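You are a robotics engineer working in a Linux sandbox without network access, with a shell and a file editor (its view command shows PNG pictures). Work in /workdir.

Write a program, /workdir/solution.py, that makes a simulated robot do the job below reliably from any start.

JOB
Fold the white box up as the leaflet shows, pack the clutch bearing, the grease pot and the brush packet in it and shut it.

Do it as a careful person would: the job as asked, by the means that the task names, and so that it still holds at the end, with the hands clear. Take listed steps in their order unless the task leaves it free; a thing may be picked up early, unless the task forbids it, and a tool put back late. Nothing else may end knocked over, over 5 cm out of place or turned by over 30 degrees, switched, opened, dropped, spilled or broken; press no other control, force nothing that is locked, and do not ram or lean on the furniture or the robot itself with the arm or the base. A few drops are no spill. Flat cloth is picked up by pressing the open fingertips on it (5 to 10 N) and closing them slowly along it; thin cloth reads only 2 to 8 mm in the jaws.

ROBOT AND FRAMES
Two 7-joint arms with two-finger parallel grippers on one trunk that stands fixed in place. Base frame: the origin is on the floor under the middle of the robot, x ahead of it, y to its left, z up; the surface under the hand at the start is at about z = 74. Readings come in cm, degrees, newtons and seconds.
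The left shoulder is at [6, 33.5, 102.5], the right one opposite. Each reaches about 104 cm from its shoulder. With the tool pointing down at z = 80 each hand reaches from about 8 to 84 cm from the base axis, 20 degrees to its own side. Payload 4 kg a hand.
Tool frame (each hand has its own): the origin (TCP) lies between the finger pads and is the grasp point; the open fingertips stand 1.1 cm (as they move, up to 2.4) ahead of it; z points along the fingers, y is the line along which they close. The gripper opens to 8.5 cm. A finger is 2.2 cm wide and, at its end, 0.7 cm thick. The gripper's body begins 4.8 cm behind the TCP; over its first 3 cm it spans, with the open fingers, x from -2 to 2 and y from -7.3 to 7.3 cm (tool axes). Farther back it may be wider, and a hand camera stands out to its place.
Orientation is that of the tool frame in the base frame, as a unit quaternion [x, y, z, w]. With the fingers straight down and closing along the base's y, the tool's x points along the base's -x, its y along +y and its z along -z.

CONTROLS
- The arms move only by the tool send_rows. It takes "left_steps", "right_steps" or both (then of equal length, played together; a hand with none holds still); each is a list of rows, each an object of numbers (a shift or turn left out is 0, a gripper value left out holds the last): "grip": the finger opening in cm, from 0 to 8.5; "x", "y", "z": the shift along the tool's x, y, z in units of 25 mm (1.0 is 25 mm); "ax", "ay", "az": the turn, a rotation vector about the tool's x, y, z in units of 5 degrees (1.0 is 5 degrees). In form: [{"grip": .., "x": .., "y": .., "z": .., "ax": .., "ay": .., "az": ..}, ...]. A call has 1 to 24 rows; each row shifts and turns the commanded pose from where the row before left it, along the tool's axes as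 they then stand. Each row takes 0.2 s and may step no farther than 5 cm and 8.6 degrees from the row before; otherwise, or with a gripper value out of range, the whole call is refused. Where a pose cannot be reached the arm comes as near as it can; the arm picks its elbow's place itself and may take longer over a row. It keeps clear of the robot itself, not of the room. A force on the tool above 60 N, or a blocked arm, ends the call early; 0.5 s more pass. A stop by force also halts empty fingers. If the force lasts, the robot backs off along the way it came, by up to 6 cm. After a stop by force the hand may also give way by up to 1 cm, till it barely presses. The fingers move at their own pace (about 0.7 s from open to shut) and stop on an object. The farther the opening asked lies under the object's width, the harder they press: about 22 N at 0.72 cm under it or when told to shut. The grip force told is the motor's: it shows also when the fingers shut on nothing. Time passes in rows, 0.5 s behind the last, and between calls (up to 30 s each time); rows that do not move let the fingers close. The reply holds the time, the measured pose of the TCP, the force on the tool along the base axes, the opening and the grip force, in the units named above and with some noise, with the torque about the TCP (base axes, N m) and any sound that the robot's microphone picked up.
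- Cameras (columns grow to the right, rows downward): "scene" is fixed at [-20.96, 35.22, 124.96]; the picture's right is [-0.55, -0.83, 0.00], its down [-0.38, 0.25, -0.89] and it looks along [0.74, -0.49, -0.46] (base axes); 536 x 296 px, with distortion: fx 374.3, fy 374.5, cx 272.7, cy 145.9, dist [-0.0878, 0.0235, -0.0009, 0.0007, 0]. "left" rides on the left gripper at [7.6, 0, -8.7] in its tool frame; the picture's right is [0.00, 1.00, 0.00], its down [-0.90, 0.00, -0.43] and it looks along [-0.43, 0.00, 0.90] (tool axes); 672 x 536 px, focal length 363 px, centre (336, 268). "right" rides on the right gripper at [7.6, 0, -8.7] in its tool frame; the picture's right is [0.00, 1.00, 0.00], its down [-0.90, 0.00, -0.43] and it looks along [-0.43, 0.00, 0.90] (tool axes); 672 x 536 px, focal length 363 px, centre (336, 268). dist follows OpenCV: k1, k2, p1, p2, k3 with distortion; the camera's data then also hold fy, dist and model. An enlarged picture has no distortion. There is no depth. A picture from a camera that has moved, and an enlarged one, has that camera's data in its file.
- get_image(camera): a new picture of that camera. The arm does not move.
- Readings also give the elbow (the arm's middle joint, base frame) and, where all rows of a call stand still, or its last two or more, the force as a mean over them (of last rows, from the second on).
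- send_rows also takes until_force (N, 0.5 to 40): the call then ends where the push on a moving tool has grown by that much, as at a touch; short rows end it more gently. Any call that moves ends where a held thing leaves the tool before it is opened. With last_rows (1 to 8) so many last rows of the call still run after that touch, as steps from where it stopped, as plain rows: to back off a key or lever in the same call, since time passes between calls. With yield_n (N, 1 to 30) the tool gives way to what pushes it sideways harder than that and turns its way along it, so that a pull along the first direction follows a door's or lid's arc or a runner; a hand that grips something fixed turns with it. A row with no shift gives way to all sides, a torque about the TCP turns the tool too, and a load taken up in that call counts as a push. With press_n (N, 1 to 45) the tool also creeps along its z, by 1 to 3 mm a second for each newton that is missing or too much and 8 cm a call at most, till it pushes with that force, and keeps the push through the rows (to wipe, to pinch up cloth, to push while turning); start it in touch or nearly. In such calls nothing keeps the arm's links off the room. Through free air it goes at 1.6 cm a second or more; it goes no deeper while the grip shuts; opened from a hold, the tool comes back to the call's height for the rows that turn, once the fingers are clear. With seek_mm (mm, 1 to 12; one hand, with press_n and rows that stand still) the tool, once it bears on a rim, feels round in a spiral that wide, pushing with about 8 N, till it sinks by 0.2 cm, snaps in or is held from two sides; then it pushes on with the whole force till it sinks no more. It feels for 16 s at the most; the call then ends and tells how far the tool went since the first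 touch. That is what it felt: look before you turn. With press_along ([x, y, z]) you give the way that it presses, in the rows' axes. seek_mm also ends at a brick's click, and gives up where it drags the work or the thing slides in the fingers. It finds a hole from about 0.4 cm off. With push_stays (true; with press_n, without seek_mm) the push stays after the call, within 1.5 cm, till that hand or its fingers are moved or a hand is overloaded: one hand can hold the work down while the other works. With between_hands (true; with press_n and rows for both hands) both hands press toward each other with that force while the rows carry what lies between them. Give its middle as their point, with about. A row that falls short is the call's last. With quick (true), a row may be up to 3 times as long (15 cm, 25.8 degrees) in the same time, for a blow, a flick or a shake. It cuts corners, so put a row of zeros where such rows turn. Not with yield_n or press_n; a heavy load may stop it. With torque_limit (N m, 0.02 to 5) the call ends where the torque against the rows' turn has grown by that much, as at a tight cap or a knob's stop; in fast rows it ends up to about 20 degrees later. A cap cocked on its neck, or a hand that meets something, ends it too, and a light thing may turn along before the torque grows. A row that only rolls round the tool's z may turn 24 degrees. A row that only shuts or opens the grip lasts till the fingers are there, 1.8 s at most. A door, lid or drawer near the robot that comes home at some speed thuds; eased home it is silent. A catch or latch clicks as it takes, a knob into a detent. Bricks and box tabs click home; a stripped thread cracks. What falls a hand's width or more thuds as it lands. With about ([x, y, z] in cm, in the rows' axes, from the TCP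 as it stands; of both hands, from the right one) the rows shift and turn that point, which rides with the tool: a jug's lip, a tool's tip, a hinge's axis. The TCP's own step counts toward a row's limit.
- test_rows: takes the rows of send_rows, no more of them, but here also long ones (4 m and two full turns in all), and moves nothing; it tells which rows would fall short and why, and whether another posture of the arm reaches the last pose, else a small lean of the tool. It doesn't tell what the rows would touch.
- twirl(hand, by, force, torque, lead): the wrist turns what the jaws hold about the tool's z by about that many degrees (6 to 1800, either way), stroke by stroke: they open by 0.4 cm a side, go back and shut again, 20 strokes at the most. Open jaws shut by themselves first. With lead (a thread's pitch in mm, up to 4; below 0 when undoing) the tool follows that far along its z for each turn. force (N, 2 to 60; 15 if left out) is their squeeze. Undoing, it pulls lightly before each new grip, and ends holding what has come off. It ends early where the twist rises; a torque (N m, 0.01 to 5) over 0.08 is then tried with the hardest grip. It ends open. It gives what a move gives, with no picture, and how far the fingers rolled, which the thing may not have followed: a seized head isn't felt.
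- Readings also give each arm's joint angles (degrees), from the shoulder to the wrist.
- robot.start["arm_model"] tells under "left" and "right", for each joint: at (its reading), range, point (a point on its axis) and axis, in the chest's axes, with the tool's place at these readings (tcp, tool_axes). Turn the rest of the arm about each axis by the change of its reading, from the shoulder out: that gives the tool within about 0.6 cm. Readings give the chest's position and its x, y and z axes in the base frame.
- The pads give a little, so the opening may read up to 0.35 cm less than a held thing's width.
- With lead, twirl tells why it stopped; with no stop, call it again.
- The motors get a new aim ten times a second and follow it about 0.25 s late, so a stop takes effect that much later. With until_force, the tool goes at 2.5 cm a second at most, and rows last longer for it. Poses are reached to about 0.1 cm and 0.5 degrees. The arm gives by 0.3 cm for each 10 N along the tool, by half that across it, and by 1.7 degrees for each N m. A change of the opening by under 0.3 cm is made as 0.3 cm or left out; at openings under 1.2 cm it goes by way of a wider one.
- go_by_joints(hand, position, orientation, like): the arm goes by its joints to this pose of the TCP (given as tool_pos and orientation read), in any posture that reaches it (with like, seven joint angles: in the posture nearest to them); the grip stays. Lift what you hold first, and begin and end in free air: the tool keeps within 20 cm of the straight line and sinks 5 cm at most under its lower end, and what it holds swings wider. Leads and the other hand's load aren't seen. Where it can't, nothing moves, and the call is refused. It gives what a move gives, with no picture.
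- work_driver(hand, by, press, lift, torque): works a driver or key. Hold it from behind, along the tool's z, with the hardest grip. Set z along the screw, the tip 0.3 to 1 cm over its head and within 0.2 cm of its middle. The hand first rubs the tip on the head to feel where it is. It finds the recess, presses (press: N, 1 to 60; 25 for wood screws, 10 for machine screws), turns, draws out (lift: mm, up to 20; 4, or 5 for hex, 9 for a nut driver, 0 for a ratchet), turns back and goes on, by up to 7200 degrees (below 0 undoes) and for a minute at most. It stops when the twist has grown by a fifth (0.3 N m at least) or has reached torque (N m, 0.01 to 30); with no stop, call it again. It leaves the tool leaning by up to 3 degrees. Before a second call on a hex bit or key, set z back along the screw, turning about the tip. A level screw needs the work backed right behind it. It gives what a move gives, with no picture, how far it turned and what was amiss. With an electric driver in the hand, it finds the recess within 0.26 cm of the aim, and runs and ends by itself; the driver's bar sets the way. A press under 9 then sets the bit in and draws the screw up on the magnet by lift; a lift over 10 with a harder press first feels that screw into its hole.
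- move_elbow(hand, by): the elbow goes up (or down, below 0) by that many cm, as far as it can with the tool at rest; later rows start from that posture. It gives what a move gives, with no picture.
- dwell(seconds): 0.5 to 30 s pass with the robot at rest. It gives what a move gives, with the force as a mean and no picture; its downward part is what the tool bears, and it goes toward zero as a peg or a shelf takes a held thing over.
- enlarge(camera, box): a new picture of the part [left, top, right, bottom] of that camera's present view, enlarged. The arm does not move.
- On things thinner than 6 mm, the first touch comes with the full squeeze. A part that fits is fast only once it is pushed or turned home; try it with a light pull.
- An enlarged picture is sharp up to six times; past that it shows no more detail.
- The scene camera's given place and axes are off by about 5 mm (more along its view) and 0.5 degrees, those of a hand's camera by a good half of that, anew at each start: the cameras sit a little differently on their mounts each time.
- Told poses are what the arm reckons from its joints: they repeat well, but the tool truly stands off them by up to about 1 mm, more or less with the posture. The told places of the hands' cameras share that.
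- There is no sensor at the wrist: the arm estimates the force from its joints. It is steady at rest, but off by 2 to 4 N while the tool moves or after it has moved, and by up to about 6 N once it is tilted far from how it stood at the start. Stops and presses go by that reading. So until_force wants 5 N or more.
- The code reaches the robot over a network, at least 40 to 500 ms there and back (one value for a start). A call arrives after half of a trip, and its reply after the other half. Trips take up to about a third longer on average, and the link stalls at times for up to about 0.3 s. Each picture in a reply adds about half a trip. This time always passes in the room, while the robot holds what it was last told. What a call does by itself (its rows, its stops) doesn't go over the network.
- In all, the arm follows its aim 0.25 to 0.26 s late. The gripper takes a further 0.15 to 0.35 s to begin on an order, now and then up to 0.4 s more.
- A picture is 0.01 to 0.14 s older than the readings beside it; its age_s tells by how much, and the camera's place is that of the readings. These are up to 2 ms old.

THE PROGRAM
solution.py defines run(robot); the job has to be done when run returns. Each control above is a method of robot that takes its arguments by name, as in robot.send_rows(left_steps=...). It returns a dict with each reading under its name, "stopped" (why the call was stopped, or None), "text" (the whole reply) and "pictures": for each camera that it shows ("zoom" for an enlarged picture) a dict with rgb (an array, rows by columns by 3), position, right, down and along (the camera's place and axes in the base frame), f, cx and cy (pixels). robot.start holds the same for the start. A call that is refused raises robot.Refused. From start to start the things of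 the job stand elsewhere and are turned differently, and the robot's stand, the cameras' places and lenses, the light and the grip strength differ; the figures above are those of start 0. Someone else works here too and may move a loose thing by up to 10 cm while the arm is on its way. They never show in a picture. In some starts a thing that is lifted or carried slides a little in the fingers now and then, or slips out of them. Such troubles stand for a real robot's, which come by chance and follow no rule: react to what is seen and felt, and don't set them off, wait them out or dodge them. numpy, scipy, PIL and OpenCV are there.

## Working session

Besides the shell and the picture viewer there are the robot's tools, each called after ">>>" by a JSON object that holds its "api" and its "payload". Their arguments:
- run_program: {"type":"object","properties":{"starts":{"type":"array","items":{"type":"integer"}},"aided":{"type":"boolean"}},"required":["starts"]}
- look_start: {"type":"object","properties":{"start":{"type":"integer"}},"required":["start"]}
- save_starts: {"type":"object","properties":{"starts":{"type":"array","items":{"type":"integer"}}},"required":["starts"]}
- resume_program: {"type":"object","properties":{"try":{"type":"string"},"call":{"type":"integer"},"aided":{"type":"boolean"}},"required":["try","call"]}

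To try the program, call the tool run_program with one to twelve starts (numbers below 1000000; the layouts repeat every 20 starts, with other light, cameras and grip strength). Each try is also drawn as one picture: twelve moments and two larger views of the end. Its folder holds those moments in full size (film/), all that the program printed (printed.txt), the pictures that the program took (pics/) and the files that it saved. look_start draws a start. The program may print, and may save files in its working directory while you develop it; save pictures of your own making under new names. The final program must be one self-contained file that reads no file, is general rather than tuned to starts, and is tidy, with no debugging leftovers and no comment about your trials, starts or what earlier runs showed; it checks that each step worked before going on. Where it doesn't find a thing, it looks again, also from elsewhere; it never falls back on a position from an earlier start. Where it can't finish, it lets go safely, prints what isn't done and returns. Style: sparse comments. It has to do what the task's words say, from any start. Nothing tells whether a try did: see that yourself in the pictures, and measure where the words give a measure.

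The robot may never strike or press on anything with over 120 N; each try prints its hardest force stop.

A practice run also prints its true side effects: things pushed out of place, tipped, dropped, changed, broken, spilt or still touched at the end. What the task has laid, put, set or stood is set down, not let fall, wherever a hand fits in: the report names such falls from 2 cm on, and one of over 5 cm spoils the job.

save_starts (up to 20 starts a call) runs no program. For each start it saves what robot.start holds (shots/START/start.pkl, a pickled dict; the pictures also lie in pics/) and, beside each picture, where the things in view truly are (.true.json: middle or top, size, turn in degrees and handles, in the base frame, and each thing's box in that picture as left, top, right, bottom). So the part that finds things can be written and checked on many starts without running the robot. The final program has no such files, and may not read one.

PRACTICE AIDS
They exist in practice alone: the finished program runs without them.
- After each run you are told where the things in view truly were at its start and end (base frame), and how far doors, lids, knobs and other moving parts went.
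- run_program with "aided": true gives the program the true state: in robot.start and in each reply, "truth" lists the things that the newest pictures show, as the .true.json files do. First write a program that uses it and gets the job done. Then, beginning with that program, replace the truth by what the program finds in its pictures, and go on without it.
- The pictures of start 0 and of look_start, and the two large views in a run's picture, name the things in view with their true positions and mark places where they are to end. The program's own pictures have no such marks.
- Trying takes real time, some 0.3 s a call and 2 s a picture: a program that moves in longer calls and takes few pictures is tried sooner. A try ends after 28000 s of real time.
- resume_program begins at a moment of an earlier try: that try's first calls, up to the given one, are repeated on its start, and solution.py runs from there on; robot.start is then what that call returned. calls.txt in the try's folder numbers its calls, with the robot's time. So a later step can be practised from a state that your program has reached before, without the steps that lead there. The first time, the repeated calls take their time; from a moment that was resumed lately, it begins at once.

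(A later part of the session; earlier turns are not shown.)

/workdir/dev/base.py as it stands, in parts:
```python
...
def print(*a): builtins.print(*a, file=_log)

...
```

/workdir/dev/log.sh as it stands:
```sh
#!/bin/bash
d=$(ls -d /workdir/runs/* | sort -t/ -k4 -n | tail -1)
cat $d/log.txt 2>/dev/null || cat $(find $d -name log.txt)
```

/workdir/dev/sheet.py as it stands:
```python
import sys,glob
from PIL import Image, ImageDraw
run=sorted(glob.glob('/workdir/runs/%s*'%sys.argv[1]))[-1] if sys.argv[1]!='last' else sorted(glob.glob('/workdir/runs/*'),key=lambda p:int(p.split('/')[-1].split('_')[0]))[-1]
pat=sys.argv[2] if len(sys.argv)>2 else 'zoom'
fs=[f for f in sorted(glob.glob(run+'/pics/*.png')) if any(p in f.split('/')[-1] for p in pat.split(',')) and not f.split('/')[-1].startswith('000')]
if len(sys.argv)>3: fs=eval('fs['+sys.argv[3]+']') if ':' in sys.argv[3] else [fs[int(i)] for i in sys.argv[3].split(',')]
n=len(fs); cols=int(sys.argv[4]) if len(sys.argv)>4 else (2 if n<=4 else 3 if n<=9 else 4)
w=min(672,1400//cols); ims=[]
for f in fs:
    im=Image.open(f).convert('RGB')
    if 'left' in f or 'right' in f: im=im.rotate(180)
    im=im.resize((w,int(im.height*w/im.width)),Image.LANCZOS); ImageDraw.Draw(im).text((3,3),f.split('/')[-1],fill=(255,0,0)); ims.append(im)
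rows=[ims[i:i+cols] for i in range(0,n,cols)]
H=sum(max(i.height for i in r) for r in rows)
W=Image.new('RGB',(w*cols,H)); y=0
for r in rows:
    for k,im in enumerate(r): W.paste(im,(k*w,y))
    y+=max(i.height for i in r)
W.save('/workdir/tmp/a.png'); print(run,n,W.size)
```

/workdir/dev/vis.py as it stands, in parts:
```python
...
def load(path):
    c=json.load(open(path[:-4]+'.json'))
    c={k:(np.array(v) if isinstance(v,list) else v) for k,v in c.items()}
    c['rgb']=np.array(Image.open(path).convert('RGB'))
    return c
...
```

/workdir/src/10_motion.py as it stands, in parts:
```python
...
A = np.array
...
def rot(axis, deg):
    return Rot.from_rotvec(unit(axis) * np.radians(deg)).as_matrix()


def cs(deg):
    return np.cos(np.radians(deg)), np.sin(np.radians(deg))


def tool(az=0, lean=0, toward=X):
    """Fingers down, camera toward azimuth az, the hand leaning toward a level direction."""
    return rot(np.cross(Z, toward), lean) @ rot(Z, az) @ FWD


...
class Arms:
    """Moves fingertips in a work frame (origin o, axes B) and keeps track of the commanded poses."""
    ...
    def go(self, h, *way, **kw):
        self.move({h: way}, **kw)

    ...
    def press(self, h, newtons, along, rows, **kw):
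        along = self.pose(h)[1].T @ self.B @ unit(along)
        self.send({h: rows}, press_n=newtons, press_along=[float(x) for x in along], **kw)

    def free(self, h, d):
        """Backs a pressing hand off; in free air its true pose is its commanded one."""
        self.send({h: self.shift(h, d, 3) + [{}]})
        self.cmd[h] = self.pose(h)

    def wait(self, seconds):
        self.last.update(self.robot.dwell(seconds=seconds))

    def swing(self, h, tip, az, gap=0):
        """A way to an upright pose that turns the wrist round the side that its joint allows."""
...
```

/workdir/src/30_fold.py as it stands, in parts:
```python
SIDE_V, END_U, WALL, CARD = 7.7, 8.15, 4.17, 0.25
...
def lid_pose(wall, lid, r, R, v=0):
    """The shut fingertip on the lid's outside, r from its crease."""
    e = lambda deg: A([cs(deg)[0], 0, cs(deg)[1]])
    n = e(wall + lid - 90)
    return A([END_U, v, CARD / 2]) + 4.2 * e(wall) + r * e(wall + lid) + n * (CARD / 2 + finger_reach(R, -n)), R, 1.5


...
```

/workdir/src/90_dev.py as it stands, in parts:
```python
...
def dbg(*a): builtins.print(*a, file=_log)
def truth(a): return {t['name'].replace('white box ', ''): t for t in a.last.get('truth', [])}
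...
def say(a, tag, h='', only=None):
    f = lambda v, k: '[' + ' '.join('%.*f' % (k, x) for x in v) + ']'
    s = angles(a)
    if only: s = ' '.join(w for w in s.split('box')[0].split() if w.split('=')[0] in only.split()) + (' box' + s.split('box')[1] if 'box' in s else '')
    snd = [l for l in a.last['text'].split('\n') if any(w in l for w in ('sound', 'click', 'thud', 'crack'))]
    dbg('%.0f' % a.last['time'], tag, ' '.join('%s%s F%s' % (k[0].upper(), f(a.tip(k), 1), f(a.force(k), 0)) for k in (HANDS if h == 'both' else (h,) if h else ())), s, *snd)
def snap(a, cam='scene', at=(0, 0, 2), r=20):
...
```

```bash
cd /workdir && python3 dev/sheet.py 002 zoom : 1; python3 - <<'E'
import json,glob
for f in sorted(glob.glob('/workdir/shots/0/pics/*.true.json')):
    t=json.load(open(f))
    for x in (t if isinstance(t,list) else t['things']):
        if any(k in x['name'] for k in ('lid','goal','inside')): print(f[-22:],json.dumps(x)[:330])
E
```

```text
/workdir/runs/002_start0 2 (672, 1072)
ics/000_left.true.json {"name": "white box inside", "top": [38.3, -9.7, 74.3], "size": [12.6, 12.6], "yaw": -71.0}
ics/000_left.true.json {"name": "white box right lid wing", "centre": [60.2, -11.4, 74.1], "handles": [[61.4, -12.0, 74.1]], "moves": "turns", "axis": [-0.94, -0.33, 0.0], "pivot": [59.4, -10.0, 74.1], "now": 0.0, "shut_open": [90.0, 0.0], "box": [37, 194, 120, 302]}
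ics/000_left.true.json {"name": "white box lid", "centre": [57.0, -3.2, 74.1], "moves": "turns", "axis": [0.33, -0.94, 0.0], "pivot": [49.8, -5.7, 74.1], "now": 0.0, "shut_open": [90.0, 0.0], "box": [41, 141, 231, 306]}
ics/000_left.true.json {"name": "white box left lid wing", "centre": [54.4, 5.2, 74.1], "handles": [[54.9, 6.5, 74.1]], "moves": "turns", "axis": [0.94, 0.33, 0.0], "pivot": [54.7, 3.6, 74.1], "now": 0.0, "shut_open": [90.0, 0.0], "box": [164, 145, 250, 266]}
cs/000_right.true.json {"name": "white box inside", "top": [38.3, -9.7, 74.3], "size": [12.6, 12.6], "yaw": -71.0}
cs/000_right.true.json {"name": "white box right lid wing", "centre": [60.2, -11.4, 74.1], "handles": [[61.4, -12.0, 74.1]], "moves": "turns", "axis": [-0.94, -0.33, 0.0], "pivot": [59.4, -10.0, 74.1], "now": 0.0, "shut_open": [90.0, 0.0], "box": [415, 220, 466, 334]}
cs/000_right.true.json {"name": "white box lid", "centre": [57.0, -3.2, 74.1], "moves": "turns", "axis": [0.33, -0.94, 0.0], "pivot": [49.8, -5.7, 74.1], "now": 0.0, "shut_open": [90.0, 0.0], "box": [438, 164, 603, 338]}
cs/000_right.true.json {"name": "white box left lid wing", "centre": [54.4, 5.2, 74.1], "handles": [[54.9, 6.5, 74.1]], "moves": "turns", "axis": [0.94, 0.33, 0.0], "pivot": [54.7, 3.6, 74.1], "now": 0.0, "shut_open": [90.0, 0.0], "box": [598, 169, 638, 297]}
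cs/000_scene.true.json {"name": "white box inside", "top": [38.3, -9.7, 74.3], "size": [12.6, 12.6], "yaw": -71.0}
cs/000_scene.true.json {"name": "white box right lid wing", "centre": [60.2, -11.4, 74.1], "handles": [[61.4, -12.0, 74.1]], "moves": "turns", "axis": [-0.94, -0.33, 0.0], "pivot": [59.4, -10.0, 74.1], "now": 0.0, "shut_open": [90.0, 0.0], "box": [233, 147, 271, 165]}
cs/000_scene.true.json {"name": "white box lid", "centre": [57.0, -3.2, 74.1], "moves": "turns", "axis": [0.33, -0.94, 0.0], "pivot": [49.8, -5.7, 74.1], "now": 0.0, "shut_open": [90.0, 0.0], "box": [193, 149, 271, 190]}
cs/000_scene.true.json {"name": "white box left lid wing", "centre": [54.4, 5.2, 74.1], "handles": [[54.9, 6.5, 74.1]], "moves": "turns", "axis": [0.94, 0.33, 0.0], "pivot": [54.7, 3.6, 74.1], "now": 0.0, "shut_open": [90.0, 0.0], "box": [188, 170, 233, 190]}
```

View /workdir/tmp/a.png

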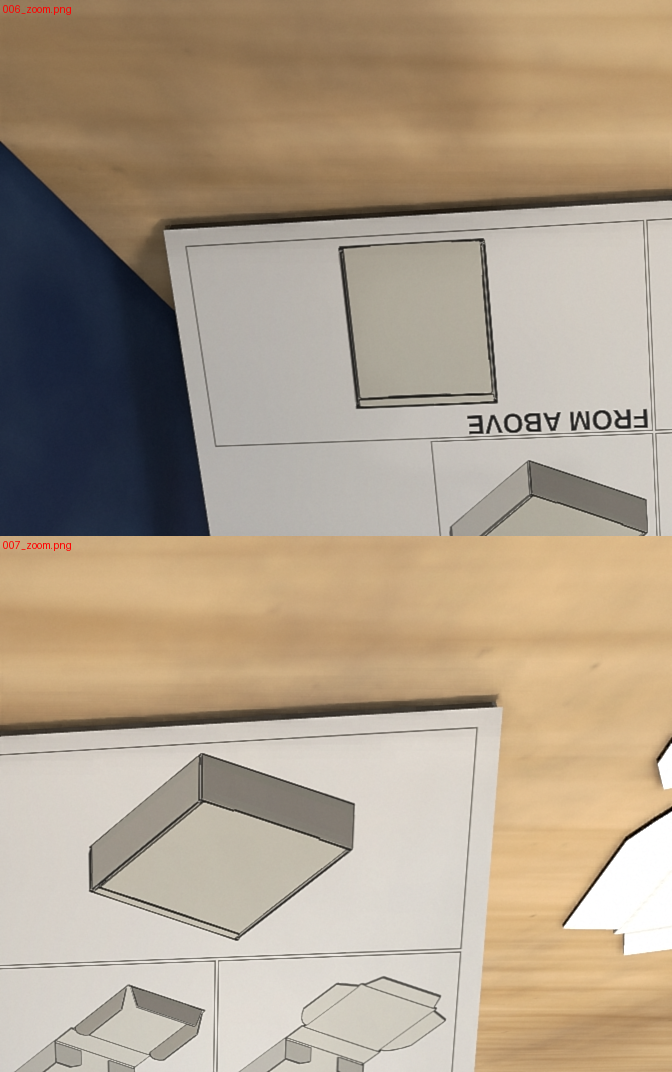

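```bash
cd /workdir && cat > dev/e2.py <<'E'
def drag(a, h, to, yaw):
    R, grip = tool(90), A([-7.83, 0, 1.6])
    a.go(h, *a.swing(h, grip + [0, 0, 7], 90, 3), (grip, R, 2))
    a.go(h, (grip, R, 2, .6), loaded=True); say(a, 'grip %.2f' % a.last[h + '_finger_gap'], h, 'FW')
    a.o, a.B = A([*to, 74.]), rot(Z, yaw)
    a.go(h, (grip, R, 1.5), loaded=True)
    a.go(h, (grip, R, 1.5, 3), loaded=True)
    a.go(h, (grip + 7 * Z, R, 3)); say(a, 'dragged', h, 'FW')

def pack(a, T):
    h = 'left'
    for name, w, to in (('clutch bearing', 5.2, (3.2, 0)), ('grease pot', 4, (-2, 3.6)), ('brush packet', 3.4, (-2.2, -3.1))):
        t = T[name]
        p = a.B.T @ (A(t['centre']) - a.o) * [1, 1, 0]
        az = -90 if name != 'brush packet' else (t['yaw'] + 180) % 180 - 180 * (t['yaw'] % 180 > 90)
        if name == 'clutch bearing' or name == 'grease pot': az = 0
        R = tool(az)
        a.go(h, *a.swing(h, p + 8 * Z, az, w + 2), (p + .3 * Z, R, 2))
        a.go(h, (p + .3 * Z, R, 2, w - .7), loaded=True); say(a, 'grip %.2f' % a.last[h + '_finger_gap'], h, 'FW')
        R2 = tool(-90)
        to = A([*to, 0])
        a.go(h, (p + 5.1 * Z, R, 2), (to + 5.1 * Z, R2, 3), (to + .55 * Z, R2, 1.2), loaded=True); say(a, 'down', h, 'FW')
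        a.go(h, (to + .55 * Z, R2, 1, w + 1), loaded=True)
        a.go(h, (to + 8 * Z, R2, 3)); say(a, 'packed', h)

def run(robot):
    a = Arms(robot); a.o = A([33.1, 2.8, 74]); a.B = rot(Z, -1.8); a.gap = dict(left=0, right=0)
    st = __import__('pickle').load(open('/workdir/shots/14/start.pkl', 'rb'))
    a.sc = st['pictures']['scene']
    T = {t['name']: t for t in __import__('json').load(open('/workdir/shots/14/pics/000_scene.true.json'))}
    say(a, 'start', 'both')
    a.go('left', *a.swing('left', [12, 22, 14], 0))
    drag(a, 'right', (43, 0), 0)
    a.go('right', ([-8, -14, 12], tool(90), 4, 0))
    pack(a, T)
    snap(a, at=(5, 0, 2), r=22)
    dbg({k: v.get('centre') for k, v in truth(a).items() if k in T and 'white' not in k})
E
python3 - <<'E'
import json
t=json.load(open('/workdir/shots/14/pics/000_scene.true.json')); print(type(t))
E
cat src/10_motion.py src/30_fold.py src/90_dev.py dev/e2.py > solution.py
```

```text
<class 'dict'>
```

>>> {"api": "resume_program", "payload": {"try": "026_start14", "call": 191, "aided": true}}

```text
start 14: the program crashed; ended at 467 s after 0 calls; force stops 0; side effects: none; picture: runs/028_start14/film.png
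truly, at the start (base frame, cm): white box middle [46.1, 0.1, 74.1], turned -92.0 degrees; clutch bearing middle [38.1, 23.7, 74.9], turned -54.0 degrees; white box inside top [46.3, 0.1, 74.3], turned -92.0 degrees; grease pot middle [46.5, 22.3, 74.9], turned 89.0 degrees; brush packet middle [57.1, 21.8, 74.9], turned 11.0 degrees; white box right side middle [45.8, -9.7, 74.1], turned to 0.0 degrees (shut 90.0, open 0.0); white box right front ear middle [35.4, -9.4, 74.1], turned to -0.0 degrees (shut 90.0, open 0.0); red t-shirt middle [64.1, 52.9, 79.3], its own corners (two of the hem, then the upper outer ends) [[73.6, 50.2, 74.2], [68.7, 52.0, 74.1], [73.9, 61.1, 75.3], [71.9, 57.7, 74.4]], the middle of its top edge [61.6, 52.7, 83.3], 11% lying open; white box right back ear middle [56.0, -10.0, 74.1], turned to 0.0 degrees (shut 90.0, open 0.0); white box left side middle [46.4, 9.8, 74.1], turned to 0.0 degrees (shut 90.0, open 0.0); white box left back ear middle [56.6, 9.5, 74.1], turned to 0.0 degrees (shut 90.0, open 0.0); white box front wall middle [35.8, 0.4, 74.1], turned to -0.0 degrees (shut 90.0, open 0.0); white box wall top middle [33.4, 0.4, 74.1], turned to 0.0 degrees (shut 90.0, open 0.0); white box back wall middle [56.4, -0.2, 74.1], turned to -0.0 degrees (shut 90.0, open 0.0); white box left front ear middle [35.9, 10.1, 74.1], turned to -0.0 degrees (shut 90.0, open 0.0); white box inner wall middle [31.0, 0.5, 74.1], turned to 0.0 degrees (shut 90.0, open 0.0)
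truly, at the end (base frame, cm): white box middle [33.1, 2.8, 74.2], turned -92.0 degrees; clutch bearing middle [38.1, 23.7, 74.9], turned -54.0 degrees; white box inside top [33.3, 2.8, 74.3], turned -92.0 degrees; grease pot middle [46.5, 22.3, 74.9], turned 89.0 degrees; white box lid flap middle [60.4, 2.0, 75.8], turned to 103.6 degrees (shut 90.0, open 0.0); white box lid middle [53.2, 2.3, 74.1], turned to 0.0 degrees (shut 90.0, open 0.0); white box right lid wing middle [53.2, -4.8, 75.7], turned to 96.3 degrees (shut 90.0, open 0.0); white box left lid wing middle [53.6, 9.3, 75.7], turned to 94.1 degrees (shut 90.0, open 0.0); white box right side middle [32.9, -4.9, 76.3], turned to 88.6 degrees (shut 90.0, open 0.0); white box right back ear middle [41.2, -2.8, 76.3], turned to 81.5 degrees (shut 90.0, open 0.0); white box back wall middle [43.4, 2.5, 74.2], turned to -0.0 degrees (shut 90.0, open 0.0); white box wall top middle [25.3, 3.0, 78.4], turned to 82.5 degrees (shut 90.0, open 0.0); white box inner wall middle [25.7, 3.0, 76.4], turned to 96.4 degrees (shut 90.0, open 0.0); white box left back ear middle [41.5, 7.9, 76.3], turned to 80.0 degrees (shut 90.0, open 0.0); white box front wall middle [25.0, 3.0, 76.3], turned to 89.3 degrees (shut 90.0, open 0.0); white box left side middle [33.4, 10.5, 76.3], turned to 88.6 degrees (shut 90.0, open 0.0)
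truly, parts that move: white box right side turns from 90 (shut) to 0 (open) degrees: 0 at the start, 0 to 88.6 on the way, 88.6 at the end; white box right front ear turns from 90 (shut) to 0 (open) degrees: -0 at the start, -0 to -0 on the way, -0 at the end; white box right back ear turns from 90 (shut) to 0 (open) degrees: 0 at the start, 0 to 81.5 on the way, 81.5 at the end; white box left side turns from 90 (shut) to 0 (open) degrees: 0 at the start, 0 to 88.6 on the way, 88.6 at the end; white box left back ear turns from 90 (shut) to 0 (open) degrees: 0 at the start, 0 to 80 on the way, 80 at the end; white box front wall turns from 90 (shut) to 0 (open) degrees: -0 at the start, -0 to 89.3 on the way, 89.3 at the end; white box wall top turns from 90 (shut) to 0 (open) degrees: 0 at the start, 0 to 82.5 on the way, 82.5 at the end; white box back wall turns from 90 (shut) to 0 (open) degrees: -0 at the start, -0 to -0 on the way, -0 at the end
Traceback (most recent call last):
  File "solution.py", line 384, in run
    T = {t['name']: t for t in __import__('json').load(open('/workdir/shots/14/pics/000_scene.true.json'))}
         ~^^^^^^^^
TypeError: string indices must be integers, not 'str'
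```

```bash
cd /workdir && sh dev/log.sh; python3 dev/sheet.py last zoom; tail -3 $(ls -d runs/* | tail -1)/calls.txt | cut -c1-200
```

```text
/workdir/runs/028_start14 1 (1344, 368)
189 464.1 s send_rows
190 466.6 s send_rows
191 466.7 s enlarge
```

```bash
cd /workdir && sed -i "s/000_scene.true.json'))}/000_scene.true.json'))['things']}/" dev/e2.py && cat src/10_motion.py src/30_fold.py src/90_dev.py dev/e2.py > solution.py
```

```text
(no output)
```

>>> {"api": "resume_program", "payload": {"try": "026_start14", "call": 191, "aided": true}}

```text
start 14: the program ran to its end; ended at 518 s after 23 calls; force stops 0; side effects: none; picture: runs/029_start14/film.png
truly, at the start (base frame, cm): white box middle [46.1, 0.1, 74.1], turned -92.0 degrees; clutch bearing middle [38.1, 23.7, 74.9], turned -54.0 degrees; white box inside top [46.3, 0.1, 74.3], turned -92.0 degrees; grease pot middle [46.5, 22.3, 74.9], turned 89.0 degrees; brush packet middle [57.1, 21.8, 74.9], turned 11.0 degrees; white box right side middle [45.8, -9.7, 74.1], turned to 0.0 degrees (shut 90.0, open 0.0); white box right front ear middle [35.4, -9.4, 74.1], turned to -0.0 degrees (shut 90.0, open 0.0); red t-shirt middle [64.1, 52.9, 79.3], its own corners (two of the hem, then the upper outer ends) [[73.6, 50.2, 74.2], [68.7, 52.0, 74.1], [73.9, 61.1, 75.3], [71.9, 57.7, 74.4]], the middle of its top edge [61.6, 52.7, 83.3], 11% lying open; white box right back ear middle [56.0, -10.0, 74.1], turned to 0.0 degrees (shut 90.0, open 0.0); white box left side middle [46.4, 9.8, 74.1], turned to 0.0 degrees (shut 90.0, open 0.0); white box left back ear middle [56.6, 9.5, 74.1], turned to 0.0 degrees (shut 90.0, open 0.0); white box front wall middle [35.8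, 0.4, 74.1], turned to -0.0 degrees (shut 90.0, open 0.0); white box wall top middle [33.4, 0.4, 74.1], turned to 0.0 degrees (shut 90.0, open 0.0); white box back wall middle [56.4, -0.2, 74.1], turned to -0.0 degrees (shut 90.0, open 0.0); white box left front ear middle [35.9, 10.1, 74.1], turned to -0.0 degrees (shut 90.0, open 0.0); white box inner wall middle [31.0, 0.5, 74.1], turned to 0.0 degrees (shut 90.0, open 0.0)
truly, at the end (base frame, cm): white box middle [43.0, 0.1, 74.1], turned -90.0 degrees; clutch bearing middle [46.2, 0.1, 75.2], turned -144.0 degrees; white box inside top [43.2, 0.1, 74.3], turned -90.0 degrees; grease pot middle [41.1, 3.8, 75.2], turned -1.0 degrees; brush packet middle [40.8, -2.9, 75.2], turned -90.0 degrees; white box wall top middle [35.1, 0.1, 78.4], turned to 82.7 degrees (shut 90.0, open 0.0); white box right side middle [43.0, -7.6, 76.3], turned to 88.6 degrees (shut 90.0, open 0.0); white box right front ear middle [35.2, -5.0, 76.3], turned to 89.5 degrees (shut 90.0, open 0.0); white box inner wall middle [35.5, 0.1, 76.4], turned to 96.2 degrees (shut 90.0, open 0.0); white box front wall middle [34.8, 0.1, 76.3], turned to 89.3 degrees (shut 90.0, open 0.0); white box right back ear middle [51.2, -5.2, 76.3], turned to 81.4 degrees (shut 90.0, open 0.0); white box left side middle [42.9, 7.8, 76.3], turned to 88.6 degrees (shut 90.0, open 0.0); white box left back ear middle [51.2, 5.5, 76.3], turned to 80.0 degrees (shut 90.0, open 0.0); white box back wall middle [53.3, 0.2, 74.1], turned to 0.0 degrees (shut 90.0, open 0.0); white box right lid wing middle [63.3, -6.8, 75.7], turned to 96.2 degrees (shut 90.0, open 0.0); white box lid middle [63.0, 0.2, 74.1], turned to -0.0 degrees (shut 90.0, open 0.0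)
truly, parts that move: white box right side turns from 90 (shut) to 0 (open) degrees: 0 at the start, 0 to 88.6 on the way, 88.6 at the end; white box right front ear turns from 90 (shut) to 0 (open) degrees: -0 at the start, -0 to 89.5 on the way, 89.5 at the end; white box right back ear turns from 90 (shut) to 0 (open) degrees: 0 at the start, 0 to 81.5 on the way, 81.4 at the end; white box left side turns from 90 (shut) to 0 (open) degrees: 0 at the start, 0 to 88.6 on the way, 88.6 at the end; white box left back ear turns from 90 (shut) to 0 (open) degrees: 0 at the start, 0 to 80 on the way, 80 at the end; white box front wall turns from 90 (shut) to 0 (open) degrees: -0 at the start, -0 to 89.6 on the way, 89.3 at the end; white box wall top turns from 90 (shut) to 0 (open) degrees: 0 at the start, 0 to 82.9 on the way, 82.7 at the end; white box back wall turns from 90 (shut) to 0 (open) degrees: -0 at the start, -0 to -0 on the way, 0 at the end
```

```bash
cd /workdir && sh dev/log.sh; python3 dev/sheet.py last zoom; tail -1 $(ls -d runs/* | tail -1)/calls.txt | cut -c1-200
```

```text
467 start L[32.5 0.1 7.9] F[0 2 -2] R[5.2 -18.0 14.1] F[-0 -2 1] FW=89 IW=96 LBE=80 LLW=94 LS=89 LF=104 RBE=82 RLW=96 RS=89 WT=82 box[0. 0.]-92
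475 grip 0.95 R[-7.9 0.1 1.7] F[-1 -1 0] FW=90 box[-0.   0.1]-91
479 dragged R[-7.8 0.1 8.7] F[-1 -1 0] FW=89 box[0.  0.1]-90
485 grip 5.15 L[-4.8 23.8 0.4] F[-0 -1 -2] FW=89 box[0.  0.1]-90
489 down L[3.1 0.1 0.7] F[0 1 -0] FW=89 box[0.  0.1]-90
492 packed L[3.2 0.1 8.1] F[0 1 -1] FW=89 IW=96 LBE=80 LLW=94 LS=89 LF=104 RBE=81 RLW=96 RS=89 WT=83 box[0.  0.1]-90
496 grip 3.95 L[3.6 22.4 0.5] F[-1 1 -2] FW=89 box[0.  0.1]-90
501 down L[-2.0 3.6 0.8] F[1 1 1] FW=89 box[0.  0.1]-90
504 packed L[-2.0 3.7 8.0] F[-1 0 -1] FW=89 IW=96 LBE=80 LLW=94 LS=89 LF=104 RBE=81 RLW=96 RS=89 WT=83 box[0.  0.1]-90
510 grip 3.35 L[14.2 21.8 0.4] F[0 1 -1] FW=89 box[0.  0.1]-90
516 down L[-2.3 -3.1 0.7] F[1 1 2] FW=89 box[0.  0.1]-90
518 packed L[-2.3 -3.0 8.0] F[1 2 -1] FW=89 IW=96 LBE=80 LLW=94 LS=89 LF=104 RBE=81 RLW=96 RS=89 WT=83 box[0.  0.1]-90
{'clutch bearing': [46.2, 0.1, 75.2], 'grease pot': [41.1, 3.8, 75.2], 'brush packet': [40.8, -2.9, 75.2]}
/workdir/runs/029_start14 2 (1344, 368)
214 518.2 s enlarge
```

```bash
cd /workdir && cat > dev/e3.py <<'E'
def shut(a):
    only = 'BW lid LLW RLW LF LBE RBE FW WT LS RS'
    h, R = 'left', tool(0, 12, X)
    foot, grip = A([END_U, 0, CARD / 2]), A([18.5, 7.2, 1.0])
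    a.go(h, *a.swing(h, grip + [1, 0, 8], 0, 2.5), (grip - 5 * R[:, 2], R))
    R2 = tool(90, 25, -X - .5 * Y)
    a.go('right', ([-8.4, -3.5, 9], R2, 4, 0), ([-8.4, -3.5, 5.2], R2, 2))
    a.press('right', 10, -Z, [{}] * 3, push_stays=True); say(a, 'hold', 'right', only)
    a.go(h, (grip, R, 2))
    a.go(h, (grip, R, 2, 0), loaded=True); say(a, 'grip %.2f' % a.last['left_finger_gap'], h, only)
    for d0, d in ((0, 20), (20, 50), (50, 80)):
        way = [(foot + rot(-Y, k) @ (grip - foot), rot(-Y, k) @ R, 1) for k in np.linspace(d0, d, 6)[1:]]
        a.go(h, *way, loaded=True); say(a, 'lift', 'both', only)
    a.wait(5)
    snap(a, at=(4, 0, 8), r=24)
    back = [(foot + rot(-Y, k) @ (grip - foot), rot(-Y, k) @ R, 1) for k in np.linspace(80, 50, 5)[1:]]
    a.go(h, *back, loaded=True); say(a, 'back', 'both', only)
    a.go(h, (*back[-1], 2.5), loaded=True); say(a, 'open', h, only)
    p, R, _ = back[-1]
    a.go(h, (p - 5 * R[:, 2], R, 2), ([16, 16, 18], tool(), 4, 0)); say(a, 'rel', h, only)
    snap(a, at=(8, 0, 4), r=22)
    R = tool(0)
    a.go(h, ([25.5, 13, 12], R), ([25.5, 3, 9], R))
    end = lambda d: (foot + 19.45 * A([cs(d)[0], 0, cs(d)[1]]) + 1.3 * X + 3 * Y + 2.5 * R[:, 2], R, 2)
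    a.go(h, *[end(d) for d in (42, 50, 58)], loaded=True); say(a, 'up', h, only)
    a.go(h, *[end(d) for d in (66, 74, 82)], lid_pose(88, 0, 12.7, R, 3), loaded=True); say(a, 'up', 'both', only)
    for lid in (10, 20, 30, 45, 55):
        a.go(h, lid_pose(90, lid, 12.3, R, 3), loaded=True); say(a, 'over', 'both', only)
    snap(a, at=(0, 0, 4), r=18)
    for lid in (65, 72, 78, 82, 86, 89, 91):
        a.go(h, lid_pose(90, lid, 11.5, R, 3), loaded=True); say(a, 'down', 'both', only)
    a.wait(5)
    a.go(h, ([-4, 3, 14], R, 1)); say(a, 'rel', 'both', only)
    a.free('right', 3 * Z)
    a.go('right', ([-10, -12, 14], R2, 4)); say(a, 'rel', 'both', only)
    a.wait(10); say(a, 'rel', 'both', only)
    snap(a, at=(0, 0, 4), r=16)

def run(robot):
    a = Arms(robot); a.o = A([43, 0.1, 74]); a.B = rot(Z, 0); a.gap = dict(left=4.4, right=0)
    st = __import__('pickle').load(open('/workdir/shots/14/start.pkl', 'rb'))
    a.sc = st['pictures']['scene']
    shut(a)
E
cat src/10_motion.py src/30_fold.py src/90_dev.py dev/e3.py > solution.py
```

```text
(no output)
```

>>> {"api": "resume_program", "payload": {"try": "029_start14", "call": 214, "aided": true}}

```text
start 14: the program ran to its end; ended at 586 s after 36 calls; force stops 0; side effects: none; picture: runs/030_start14/film.png
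truly, at the start (base frame, cm): white box middle [46.1, 0.1, 74.1], turned -92.0 degrees; clutch bearing middle [38.1, 23.7, 74.9], turned -54.0 degrees; white box inside top [46.3, 0.1, 74.3], turned -92.0 degrees; grease pot middle [46.5, 22.3, 74.9], turned 89.0 degrees; brush packet middle [57.1, 21.8, 74.9], turned 11.0 degrees; white box right side middle [45.8, -9.7, 74.1], turned to 0.0 degrees (shut 90.0, open 0.0); white box right front ear middle [35.4, -9.4, 74.1], turned to -0.0 degrees (shut 90.0, open 0.0); red t-shirt middle [64.1, 52.9, 79.3], its own corners (two of the hem, then the upper outer ends) [[73.6, 50.2, 74.2], [68.7, 52.0, 74.1], [73.9, 61.1, 75.3], [71.9, 57.7, 74.4]], the middle of its top edge [61.6, 52.7, 83.3], 11% lying open; white box right back ear middle [56.0, -10.0, 74.1], turned to 0.0 degrees (shut 90.0, open 0.0); white box left side middle [46.4, 9.8, 74.1], turned to 0.0 degrees (shut 90.0, open 0.0); white box left back ear middle [56.6, 9.5, 74.1], turned to 0.0 degrees (shut 90.0, open 0.0); white box front wall middle [35.8, 0.4, 74.1], turned to -0.0 degrees (shut 90.0, open 0.0); white box wall top middle [33.4, 0.4, 74.1], turned to 0.0 degrees (shut 90.0, open 0.0); white box back wall middle [56.4, -0.2, 74.1], turned to -0.0 degrees (shut 90.0, open 0.0); white box left front ear middle [35.9, 10.1, 74.1], turned to -0.0 degrees (shut 90.0, open 0.0); white box inner wall middle [31.0, 0.5, 74.1], turned to 0.0 degrees (shut 90.0, open 0.0)
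truly, at the end (base frame, cm): white box middle [43.7, -5.9, 74.1], turned -104.0 degrees; clutch bearing middle [46.7, -6.5, 75.2], turned -160.0 degrees; white box inside top [43.8, -5.9, 74.3], turned -104.0 degrees; grease pot middle [42.7, -1.5, 75.2], turned -17.0 degrees; brush packet middle [40.7, -8.1, 75.2], turned -105.0 degrees; white box wall top middle [36.1, -3.9, 78.4], turned to 82.8 degrees (shut 90.0, open 0.0); white box left front ear middle [37.3, 1.0, 76.3], turned to 89.5 degrees (shut 90.0, open 0.0); white box inner wall middle [36.4, -4.0, 76.4], turned to 96.1 degrees (shut 90.0, open 0.0); white box front wall middle [35.8, -3.8, 76.3], turned to 89.3 degrees (shut 90.0, open 0.0); white box left side middle [45.6, 1.6, 76.3], turned to 88.7 degrees (shut 90.0, open 0.0); white box right side middle [41.8, -13.3, 76.3], turned to 88.8 degrees (shut 90.0, open 0.0); white box left back ear middle [52.9, -2.7, 76.3], turned to 81.4 degrees (shut 90.0, open 0.0); white box right back ear middle [50.3, -13.1, 76.3], turned to 81.6 degrees (shut 90.0, open 0.0); white box left lid wing middle [60.4, -2.7, 83.4], turned to 90.2 degrees (shut 90.0, open 0.0); white box back wall middle [53.4, -8.3, 75.1], turned to 28.0 degrees (shut 90.0, open 0.0); white box right lid wing middle [56.9, -16.5, 83.4], turned to 94.6 degrees (shut 90.0, open 0.0)
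truly, parts that move: white box right side turns from 90 (shut) to 0 (open) degrees: 0 at the start, 0 to 88.8 on the way, 88.8 at the end; white box right front ear turns from 90 (shut) to 0 (open) degrees: -0 at the start, -0 to -0 on the way, -0 at the end; white box right back ear turns from 90 (shut) to 0 (open) degrees: 0 at the start, 0 to 88.4 on the way, 81.6 at the end; white box left side turns from 90 (shut) to 0 (open) degrees: 0 at the start, 0 to 88.7 on the way, 88.7 at the end; white box left back ear turns from 90 (shut) to 0 (open) degrees: 0 at the start, 0 to 88.4 on the way, 81.4 at the end; white box front wall turns from 90 (shut) to 0 (open) degrees: -0 at the start, -0 to 90.7 on the way, 89.3 at the end; white box wall top turns from 90 (shut) to 0 (open) degrees: 0 at the start, 0 to 82.9 on the way, 82.8 at the end; white box back wall turns from 90 (shut) to 0 (open) degrees: -0 at the start, -0 to 77.6 on the way, 28 at the end
```

```bash
cd /workdir && sh dev/log.sh; python3 dev/sheet.py last zoom -4:
```

```text
525 hold R[-8.4 -3.4 4.5] F[-2 -1 8] FW=89 LBE=80 LLW=94 LS=89 LF=104 RLW=96 RS=89 WT=83 box[0. 0.]-90
527 grip 0.28 L[18.5 7.2 1.0] F[1 2 0] FW=89 LBE=80 LLW=90 LS=89 LF=104 RLW=96 RS=89 WT=83 box[0. 0.]-90
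529 lift L[17.7 7.3 4.5] F[5 1 -2] R[-8.6 -3.5 3.7] F[-6 -2 8] BW=15 FW=91 LBE=80 LLW=90 LS=89 lid=5 LF=104 RLW=96 RS=89 WT=83 box[ 0.2 -0.1]-89 t1
532 lift L[14.2 7.4 8.6] F[5 0 -0] R[-8.5 -3.5 3.7] F[-5 -2 8] BW=48 FW=91 LBE=85 LLW=89 LS=89 lid=2 LF=104 RLW=96 RS=89 WT=83 box[ 0.2 -0.1]-89
534 lift L[9.2 7.3 10.5] F[6 3 1] R[-8.5 -3.5 3.7] F[-5 -2 9] BW=78 FW=91 LBE=88 LLW=89 LS=89 lid=3 LF=104 RLW=96 RS=89 WT=83 box[ 0.2 -0.1]-89
542 back L[14.2 7.3 8.7] F[2 1 1] R[-8.5 -3.5 3.7] F[-6 -3 11] BW=49 FW=91 LBE=85 LLW=89 LS=89 lid=2 LF=104 RBE=85 RLW=96 RS=89 WT=83 box[ 0.2 -0.1]-89
543 open L[14.2 7.2 8.6] F[2 1 -1] BW=34 FW=91 LBE=83 LLW=90 LS=89 LF=104 RBE=83 RLW=96 RS=89 WT=83 box[ 0.2 -0.1]-89
546 rel L[16.0 15.9 17.9] F[1 0 -0] BW=34 FW=91 LBE=83 LLW=90 LS=89 LF=104 RBE=83 RLW=96 RS=89 WT=83 box[ 0.2 -0.1]-89
  ! off left 1.41 [15.8, 69.8, -46.4, 30.0, 43.7, 87.7, -37.9] 
550 up L[20.7 3.6 15.5] F[21 15 24] BW=55 FW=91 LLW=90 LS=89 LF=104 RBE=86 RLW=96 RS=89 WT=83 box[-0.1 -1.5]-98
552 up L[9.1 2.6 16.5] F[0 2 -1] R[-8.4 -3.5 2.7] F[-2 0 -0] FW=89 LBE=87 LLW=90 LS=89 lid=46 LF=104 RBE=87 RLW=96 RS=89 WT=83 box[ 1.4 -3.5]-108
554 over L[6.3 2.6 16.3] F[1 1 -1] R[-8.5 -3.5 2.7] F[-2 -0 -1] FW=89 LBE=88 LLW=90 LS=89 lid=50 LF=104 RBE=88 RLW=96 RS=89 WT=83 box[ 1.1 -4.4]-108
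554 over L[4.2 2.7 16.0] F[2 2 -1] R[-8.5 -3.5 2.7] F[-1 0 -1] FW=89 LBE=88 LLW=90 LS=89 lid=53 LF=104 RBE=88 RLW=96 RS=89 WT=83 box[ 1.  -4.7]-107
556 over L[2.0 2.7 15.2] F[1 1 0] R[-8.5 -3.5 2.7] F[-1 -0 -1] FW=89 LBE=88 LLW=90 LS=89 lid=58 LF=104 RBE=88 RLW=96 RS=89 WT=83 box[ 0.9 -5. ]-106
557 over L[-0.9 2.6 13.4] F[0 2 1] R[-8.5 -3.5 2.7] F[-1 -0 -0] FW=89 LBE=88 LLW=90 LS=89 lid=63 LF=104 RBE=88 RLW=95 RS=89 WT=83 box[ 0.7 -5.6]-105
558 over L[-2.5 2.7 11.8] F[0 0 -1] R[-8.5 -3.5 2.7] F[-1 -0 -0] BW=42 FW=89 LBE=84 LLW=90 LS=89 lid=30 LF=103 RBE=85 RS=89 WT=83 box[ 0.7 -6. ]-104
559 down L[-3.1 2.8 9.5] F[1 1 -1] R[-8.5 -3.5 2.7] F[-1 -0 -0] BW=28 FW=89 LBE=81 LLW=90 LS=89 lid=25 RBE=82 RLW=95 RS=89 WT=83 box[ 0.7 -6. ]-104
560 down L[-3.7 2.8 8.2] F[-1 1 -1] R[-8.5 -3.5 2.7] F[-1 0 -0] BW=28 FW=89 LBE=81 LLW=90 LS=89 lid=25 RBE=82 RLW=95 RS=89 WT=83 box[ 0.7 -6. ]-104
561 down L[-4.1 2.8 6.9] F[-0 -0 -1] R[-8.5 -3.5 2.7] F[-1 -0 -0] BW=28 FW=89 LBE=81 LLW=90 LS=89 lid=25 RBE=82 RLW=95 RS=89 WT=83 box[ 0.7 -6. ]-104
562 down L[-4.3 2.7 6.1] F[-0 -0 0] R[-8.5 -3.5 2.7] F[-1 -0 -0] BW=28 FW=89 LBE=81 LLW=90 LS=89 lid=25 RBE=82 RLW=95 RS=89 WT=83 box[ 0.7 -6. ]-104
563 down L[-4.4 2.8 5.2] F[1 1 -1] R[-8.5 -3.5 2.7] F[-1 -0 -0] BW=28 FW=89 LBE=81 LLW=90 LS=89 lid=25 RBE=82 RLW=95 RS=89 WT=83 box[ 0.7 -6. ]-104
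564 down L[-4.5 2.8 4.6] F[-1 -0 -1] R[-8.5 -3.5 2.7] F[-1 -0 -0] BW=28 FW=89 LBE=81 LLW=90 LS=89 lid=25 RBE=82 RLW=95 RS=89 WT=83 box[ 0.7 -6. ]-104
564 down L[-4.5 2.7 4.5] F[-1 1 7] R[-8.5 -3.5 2.7] F[-1 -0 -0] BW=28 FW=90 LBE=81 LLW=90 LS=89 lid=25 RBE=82 RLW=95 RS=89 WT=83 box[ 0.7 -6. ]-104
  ! off left 0.86 [8.2, 39.1, -55.1, 97.8, 34.3, 62.8, -73.1] 
573 rel L[-4.9 2.8 13.9] F[-1 -0 -0] R[-8.5 -3.5 2.7] F[-1 -0 -0] BW=28 FW=89 LBE=81 LLW=90 LS=89 lid=25 RBE=82 RLW=95 RS=89 WT=83 box[ 0.7 -6. ]-104
576 rel L[-4.9 2.8 13.9] F[1 0 -0] R[-10.0 -12.0 14.0] F[-0 -0 -1] BW=28 FW=89 LBE=81 LLW=90 LS=89 lid=25 RBE=82 RLW=95 RS=89 WT=83 box[ 0.7 -6. ]-104
586 rel L[-4.9 2.8 13.9] F[1 0 -0] R[-10.0 -12.0 14.0] F[-0 0 -0] BW=28 FW=89 LBE=81 LLW=90 LS=89 lid=25 RBE=82 RLW=95 RS=89 WT=83 box[ 0.7 -6. ]-104
/workdir/runs/030_start14 4 (1344, 736)
```

View /workdir/tmp/a.png

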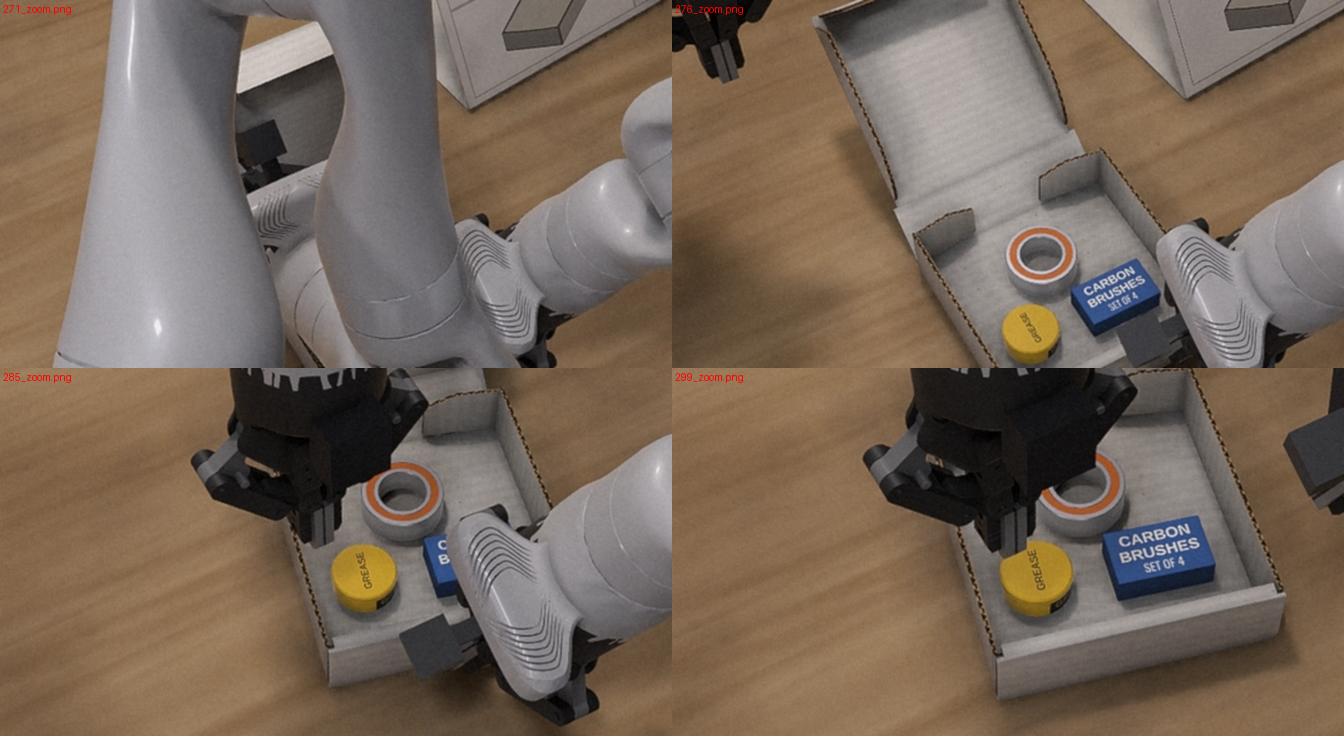

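```bash
cd /workdir && cat > dev/e3.py <<'E'
def shut(a):
    only = 'BW lid LLW RLW LF LBE RBE FW WT LS RS'
    h, R = 'left', tool(0, 12, X)
    foot, grip = A([END_U, 0, CARD / 2]), A([18.5, 7.2, 1.0])
    a.go(h, *a.swing(h, [14, 9, 10], 0, 2.5))
    R2, g2 = tool(90, 15, -Y), A([-7.83, -3.5, 1.8])
    a.go('right', (g2 - 7 * R2[:, 2], R2, 4, 2.6), (g2, R2, 2))
    a.go('right', (g2, R2, 2, .3), loaded=True); say(a, 'hold', 'right', only)
    a.o = A([38, 0, 74.])
    a.go('right', (g2, R2, 1.5), loaded=True)
    a.go(h, (grip - 5 * R[:, 2], R), (grip, R, 2))
    a.go(h, (grip, R, 2, 0), loaded=True); say(a, 'grip %.2f' % a.last['left_finger_gap'], h, only)
    arc = lambda d0, d1, n: [(foot + rot(-Y, k) @ (grip - foot), rot(-Y, k) @ R, 1.5) for k in np.linspace(d0, d1, n)[1:]]
    a.go(h, *arc(0, 80, 12), loaded=True); say(a, 'lift', 'both', only)
    a.wait(5)
    back = arc(80, 42, 6)
    a.go(h, *back, loaded=True); say(a, 'back', 'both', only)
    a.go(h, (*back[-1], 2.5), loaded=True); say(a, 'open', h, only)
    p, R, _ = back[-1]
    a.go(h, (p - 5 * R[:, 2], R, 2), ([16, 14, 16], tool(), 4, 0)); say(a, 'rel', h, only)
    R = tool(0)
    end = lambda d: (foot + 19.45 * A([cs(d)[0], 0, cs(d)[1]]) + 1.3 * X + 3 * Y + 2 * R[:, 2], R, 2)
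    p = end(22)[0]
    a.go(h, (p + [1.5, 11, 6], R), (p + [1.5, 0, 0], R)); say(a, 'behind', h, only)
    for ds in ((22, 30, 38), (46, 54, 62), (70, 78)):
        a.go(h, *[end(d) for d in ds], loaded=True); say(a, 'up', h, only)
    a.go(h, lid_pose(88, 0, 12.7, R, 3), loaded=True); say(a, 'up', 'both', only)
    for lid in (10, 20, 30, 42):
        a.go(h, lid_pose(90, lid, 12.3, R, 3), loaded=True); say(a, 'over', 'both', only)
    snap(a, at=(0, 0, 4), r=18)
    a.go('right', (g2, R2, 2, 2.6), loaded=True)
    a.go('right', (g2 - 4 * R2[:, 2], R2, 2), ([-10, -16, 10], tool(90), 4, 0)); say(a, 'rel', 'both', only)
    for lid in (55, 65, 72, 78, 82, 86, 89, 91, 93):
        a.go(h, lid_pose(90, lid, 12.3, R, 3 if lid < 60 else 3), loaded=True); say(a, 'down', h, only)
    a.wait(5)
    a.go(h, ([-4, 3, 14], R, 1)); say(a, 'rel', 'both', only)
    a.wait(10); say(a, 'rel', 'both', only)
    snap(a, at=(0, 0, 4), r=16)

def run(robot):
    a = Arms(robot); a.o = A([43, 0.1, 74]); a.B = rot(Z, 0); a.gap = dict(left=4.4, right=0)
    st = __import__('pickle').load(open('/workdir/shots/14/start.pkl', 'rb'))
    a.sc = st['pictures']['scene']
    shut(a)
E
cat src/10_motion.py src/30_fold.py src/90_dev.py dev/e3.py > solution.py
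```

```text
(no output)
```

>>> {"api": "resume_program", "payload": {"try": "029_start14", "call": 214, "aided": true}}

```text
start 14: the program ran to its end; ended at 588 s after 36 calls; force stops 0; side effects: spares box lid is still touched; picture: runs/031_start14/film.png
truly, at the start (base frame, cm): white box middle [46.1, 0.1, 74.1], turned -92.0 degrees; clutch bearing middle [38.1, 23.7, 74.9], turned -54.0 degrees; white box inside top [46.3, 0.1, 74.3], turned -92.0 degrees; grease pot middle [46.5, 22.3, 74.9], turned 89.0 degrees; brush packet middle [57.1, 21.8, 74.9], turned 11.0 degrees; white box right side middle [45.8, -9.7, 74.1], turned to 0.0 degrees (shut 90.0, open 0.0); white box right front ear middle [35.4, -9.4, 74.1], turned to -0.0 degrees (shut 90.0, open 0.0); red t-shirt middle [64.1, 52.9, 79.3], its own corners (two of the hem, then the upper outer ends) [[73.6, 50.2, 74.2], [68.7, 52.0, 74.1], [73.9, 61.1, 75.3], [71.9, 57.7, 74.4]], the middle of its top edge [61.6, 52.7, 83.3], 11% lying open; white box right back ear middle [56.0, -10.0, 74.1], turned to 0.0 degrees (shut 90.0, open 0.0); white box left side middle [46.4, 9.8, 74.1], turned to 0.0 degrees (shut 90.0, open 0.0); white box left back ear middle [56.6, 9.5, 74.1], turned to 0.0 degrees (shut 90.0, open 0.0); white box front wall middle [35.8, 0.4, 74.1], turned to -0.0 degrees (shut 90.0, open 0.0); white box wall top middle [33.4, 0.4, 74.1], turned to 0.0 degrees (shut 90.0, open 0.0); white box back wall middle [56.4, -0.2, 74.1], turned to -0.0 degrees (shut 90.0, open 0.0); white box left front ear middle [35.9, 10.1, 74.1], turned to -0.0 degrees (shut 90.0, open 0.0); white box inner wall middle [31.0, 0.5, 74.1], turned to 0.0 degrees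 (shut 90.0, open 0.0)
truly, at the end (base frame, cm): white box middle [36.7, -0.9, 74.1], turned -70.0 degrees; clutch bearing middle [40.0, 0.2, 75.2], turned -124.0 degrees; white box inside top [36.9, -0.8, 74.3], turned -70.0 degrees; grease pot middle [33.8, 1.9, 75.2], turned 19.0 degrees; brush packet middle [35.9, -4.6, 75.2], turned -71.0 degrees; white box lid flap middle [33.2, -2.2, 89.3], turned to -9.2 degrees (shut 90.0, open 0.0); white box left lid wing middle [36.1, 6.5, 82.1], turned to 90.2 degrees (shut 90.0, open 0.0); white box lid middle [39.7, 0.2, 83.2], turned to 62.6 degrees (shut 90.0, open 0.0); white box right front ear middle [31.1, -8.3, 76.3], turned to 89.5 degrees (shut 90.0, open 0.0); white box wall top middle [29.3, -3.5, 78.4], turned to 82.9 degrees (shut 90.0, open 0.0); white box left side middle [34.1, 6.3, 76.3], turned to 89.0 degrees (shut 90.0, open 0.0); white box right lid wing middle [41.0, -7.0, 82.1], turned to 90.8 degrees (shut 90.0, open 0.0); white box front wall middle [29.0, -3.7, 76.3], turned to 89.3 degrees (shut 90.0, open 0.0); white box inner wall middle [29.7, -3.4, 76.4], turned to 96.1 degrees (shut 90.0, open 0.0); white box left back ear middle [42.4, 6.8, 76.3], turned to 88.5 degrees (shut 90.0, open 0.0); white box right side middle [39.3, -8.1, 76.3], turned to 89.0 degrees (shut 90.0, open 0.0)
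truly, parts that move: white box right side turns from 90 (shut) to 0 (open) degrees: 0 at the start, 0 to 89 on the way, 89 at the end; white box right front ear turns from 90 (shut) to 0 (open) degrees: -0 at the start, -0 to 89.6 on the way, 89.5 at the end; white box right back ear turns from 90 (shut) to 0 (open) degrees: 0 at the start, 0 to 90.1 on the way, 90 at the end; white box left side turns from 90 (shut) to 0 (open) degrees: 0 at the start, 0 to 89 on the way, 89 at the end; white box left back ear turns from 90 (shut) to 0 (open) degrees: 0 at the start, 0 to 90 on the way, 88.5 at the end; white box front wall turns from 90 (shut) to 0 (open) degrees: -0 at the start, -0 to 90 on the way, 89.3 at the end; white box wall top turns from 90 (shut) to 0 (open) degrees: 0 at the start, 0 to 83.1 on the way, 82.9 at the end; white box back wall turns from 90 (shut) to 0 (open) degrees: -0 at the start, -0 to 90.6 on the way, 89.2 at the end
```

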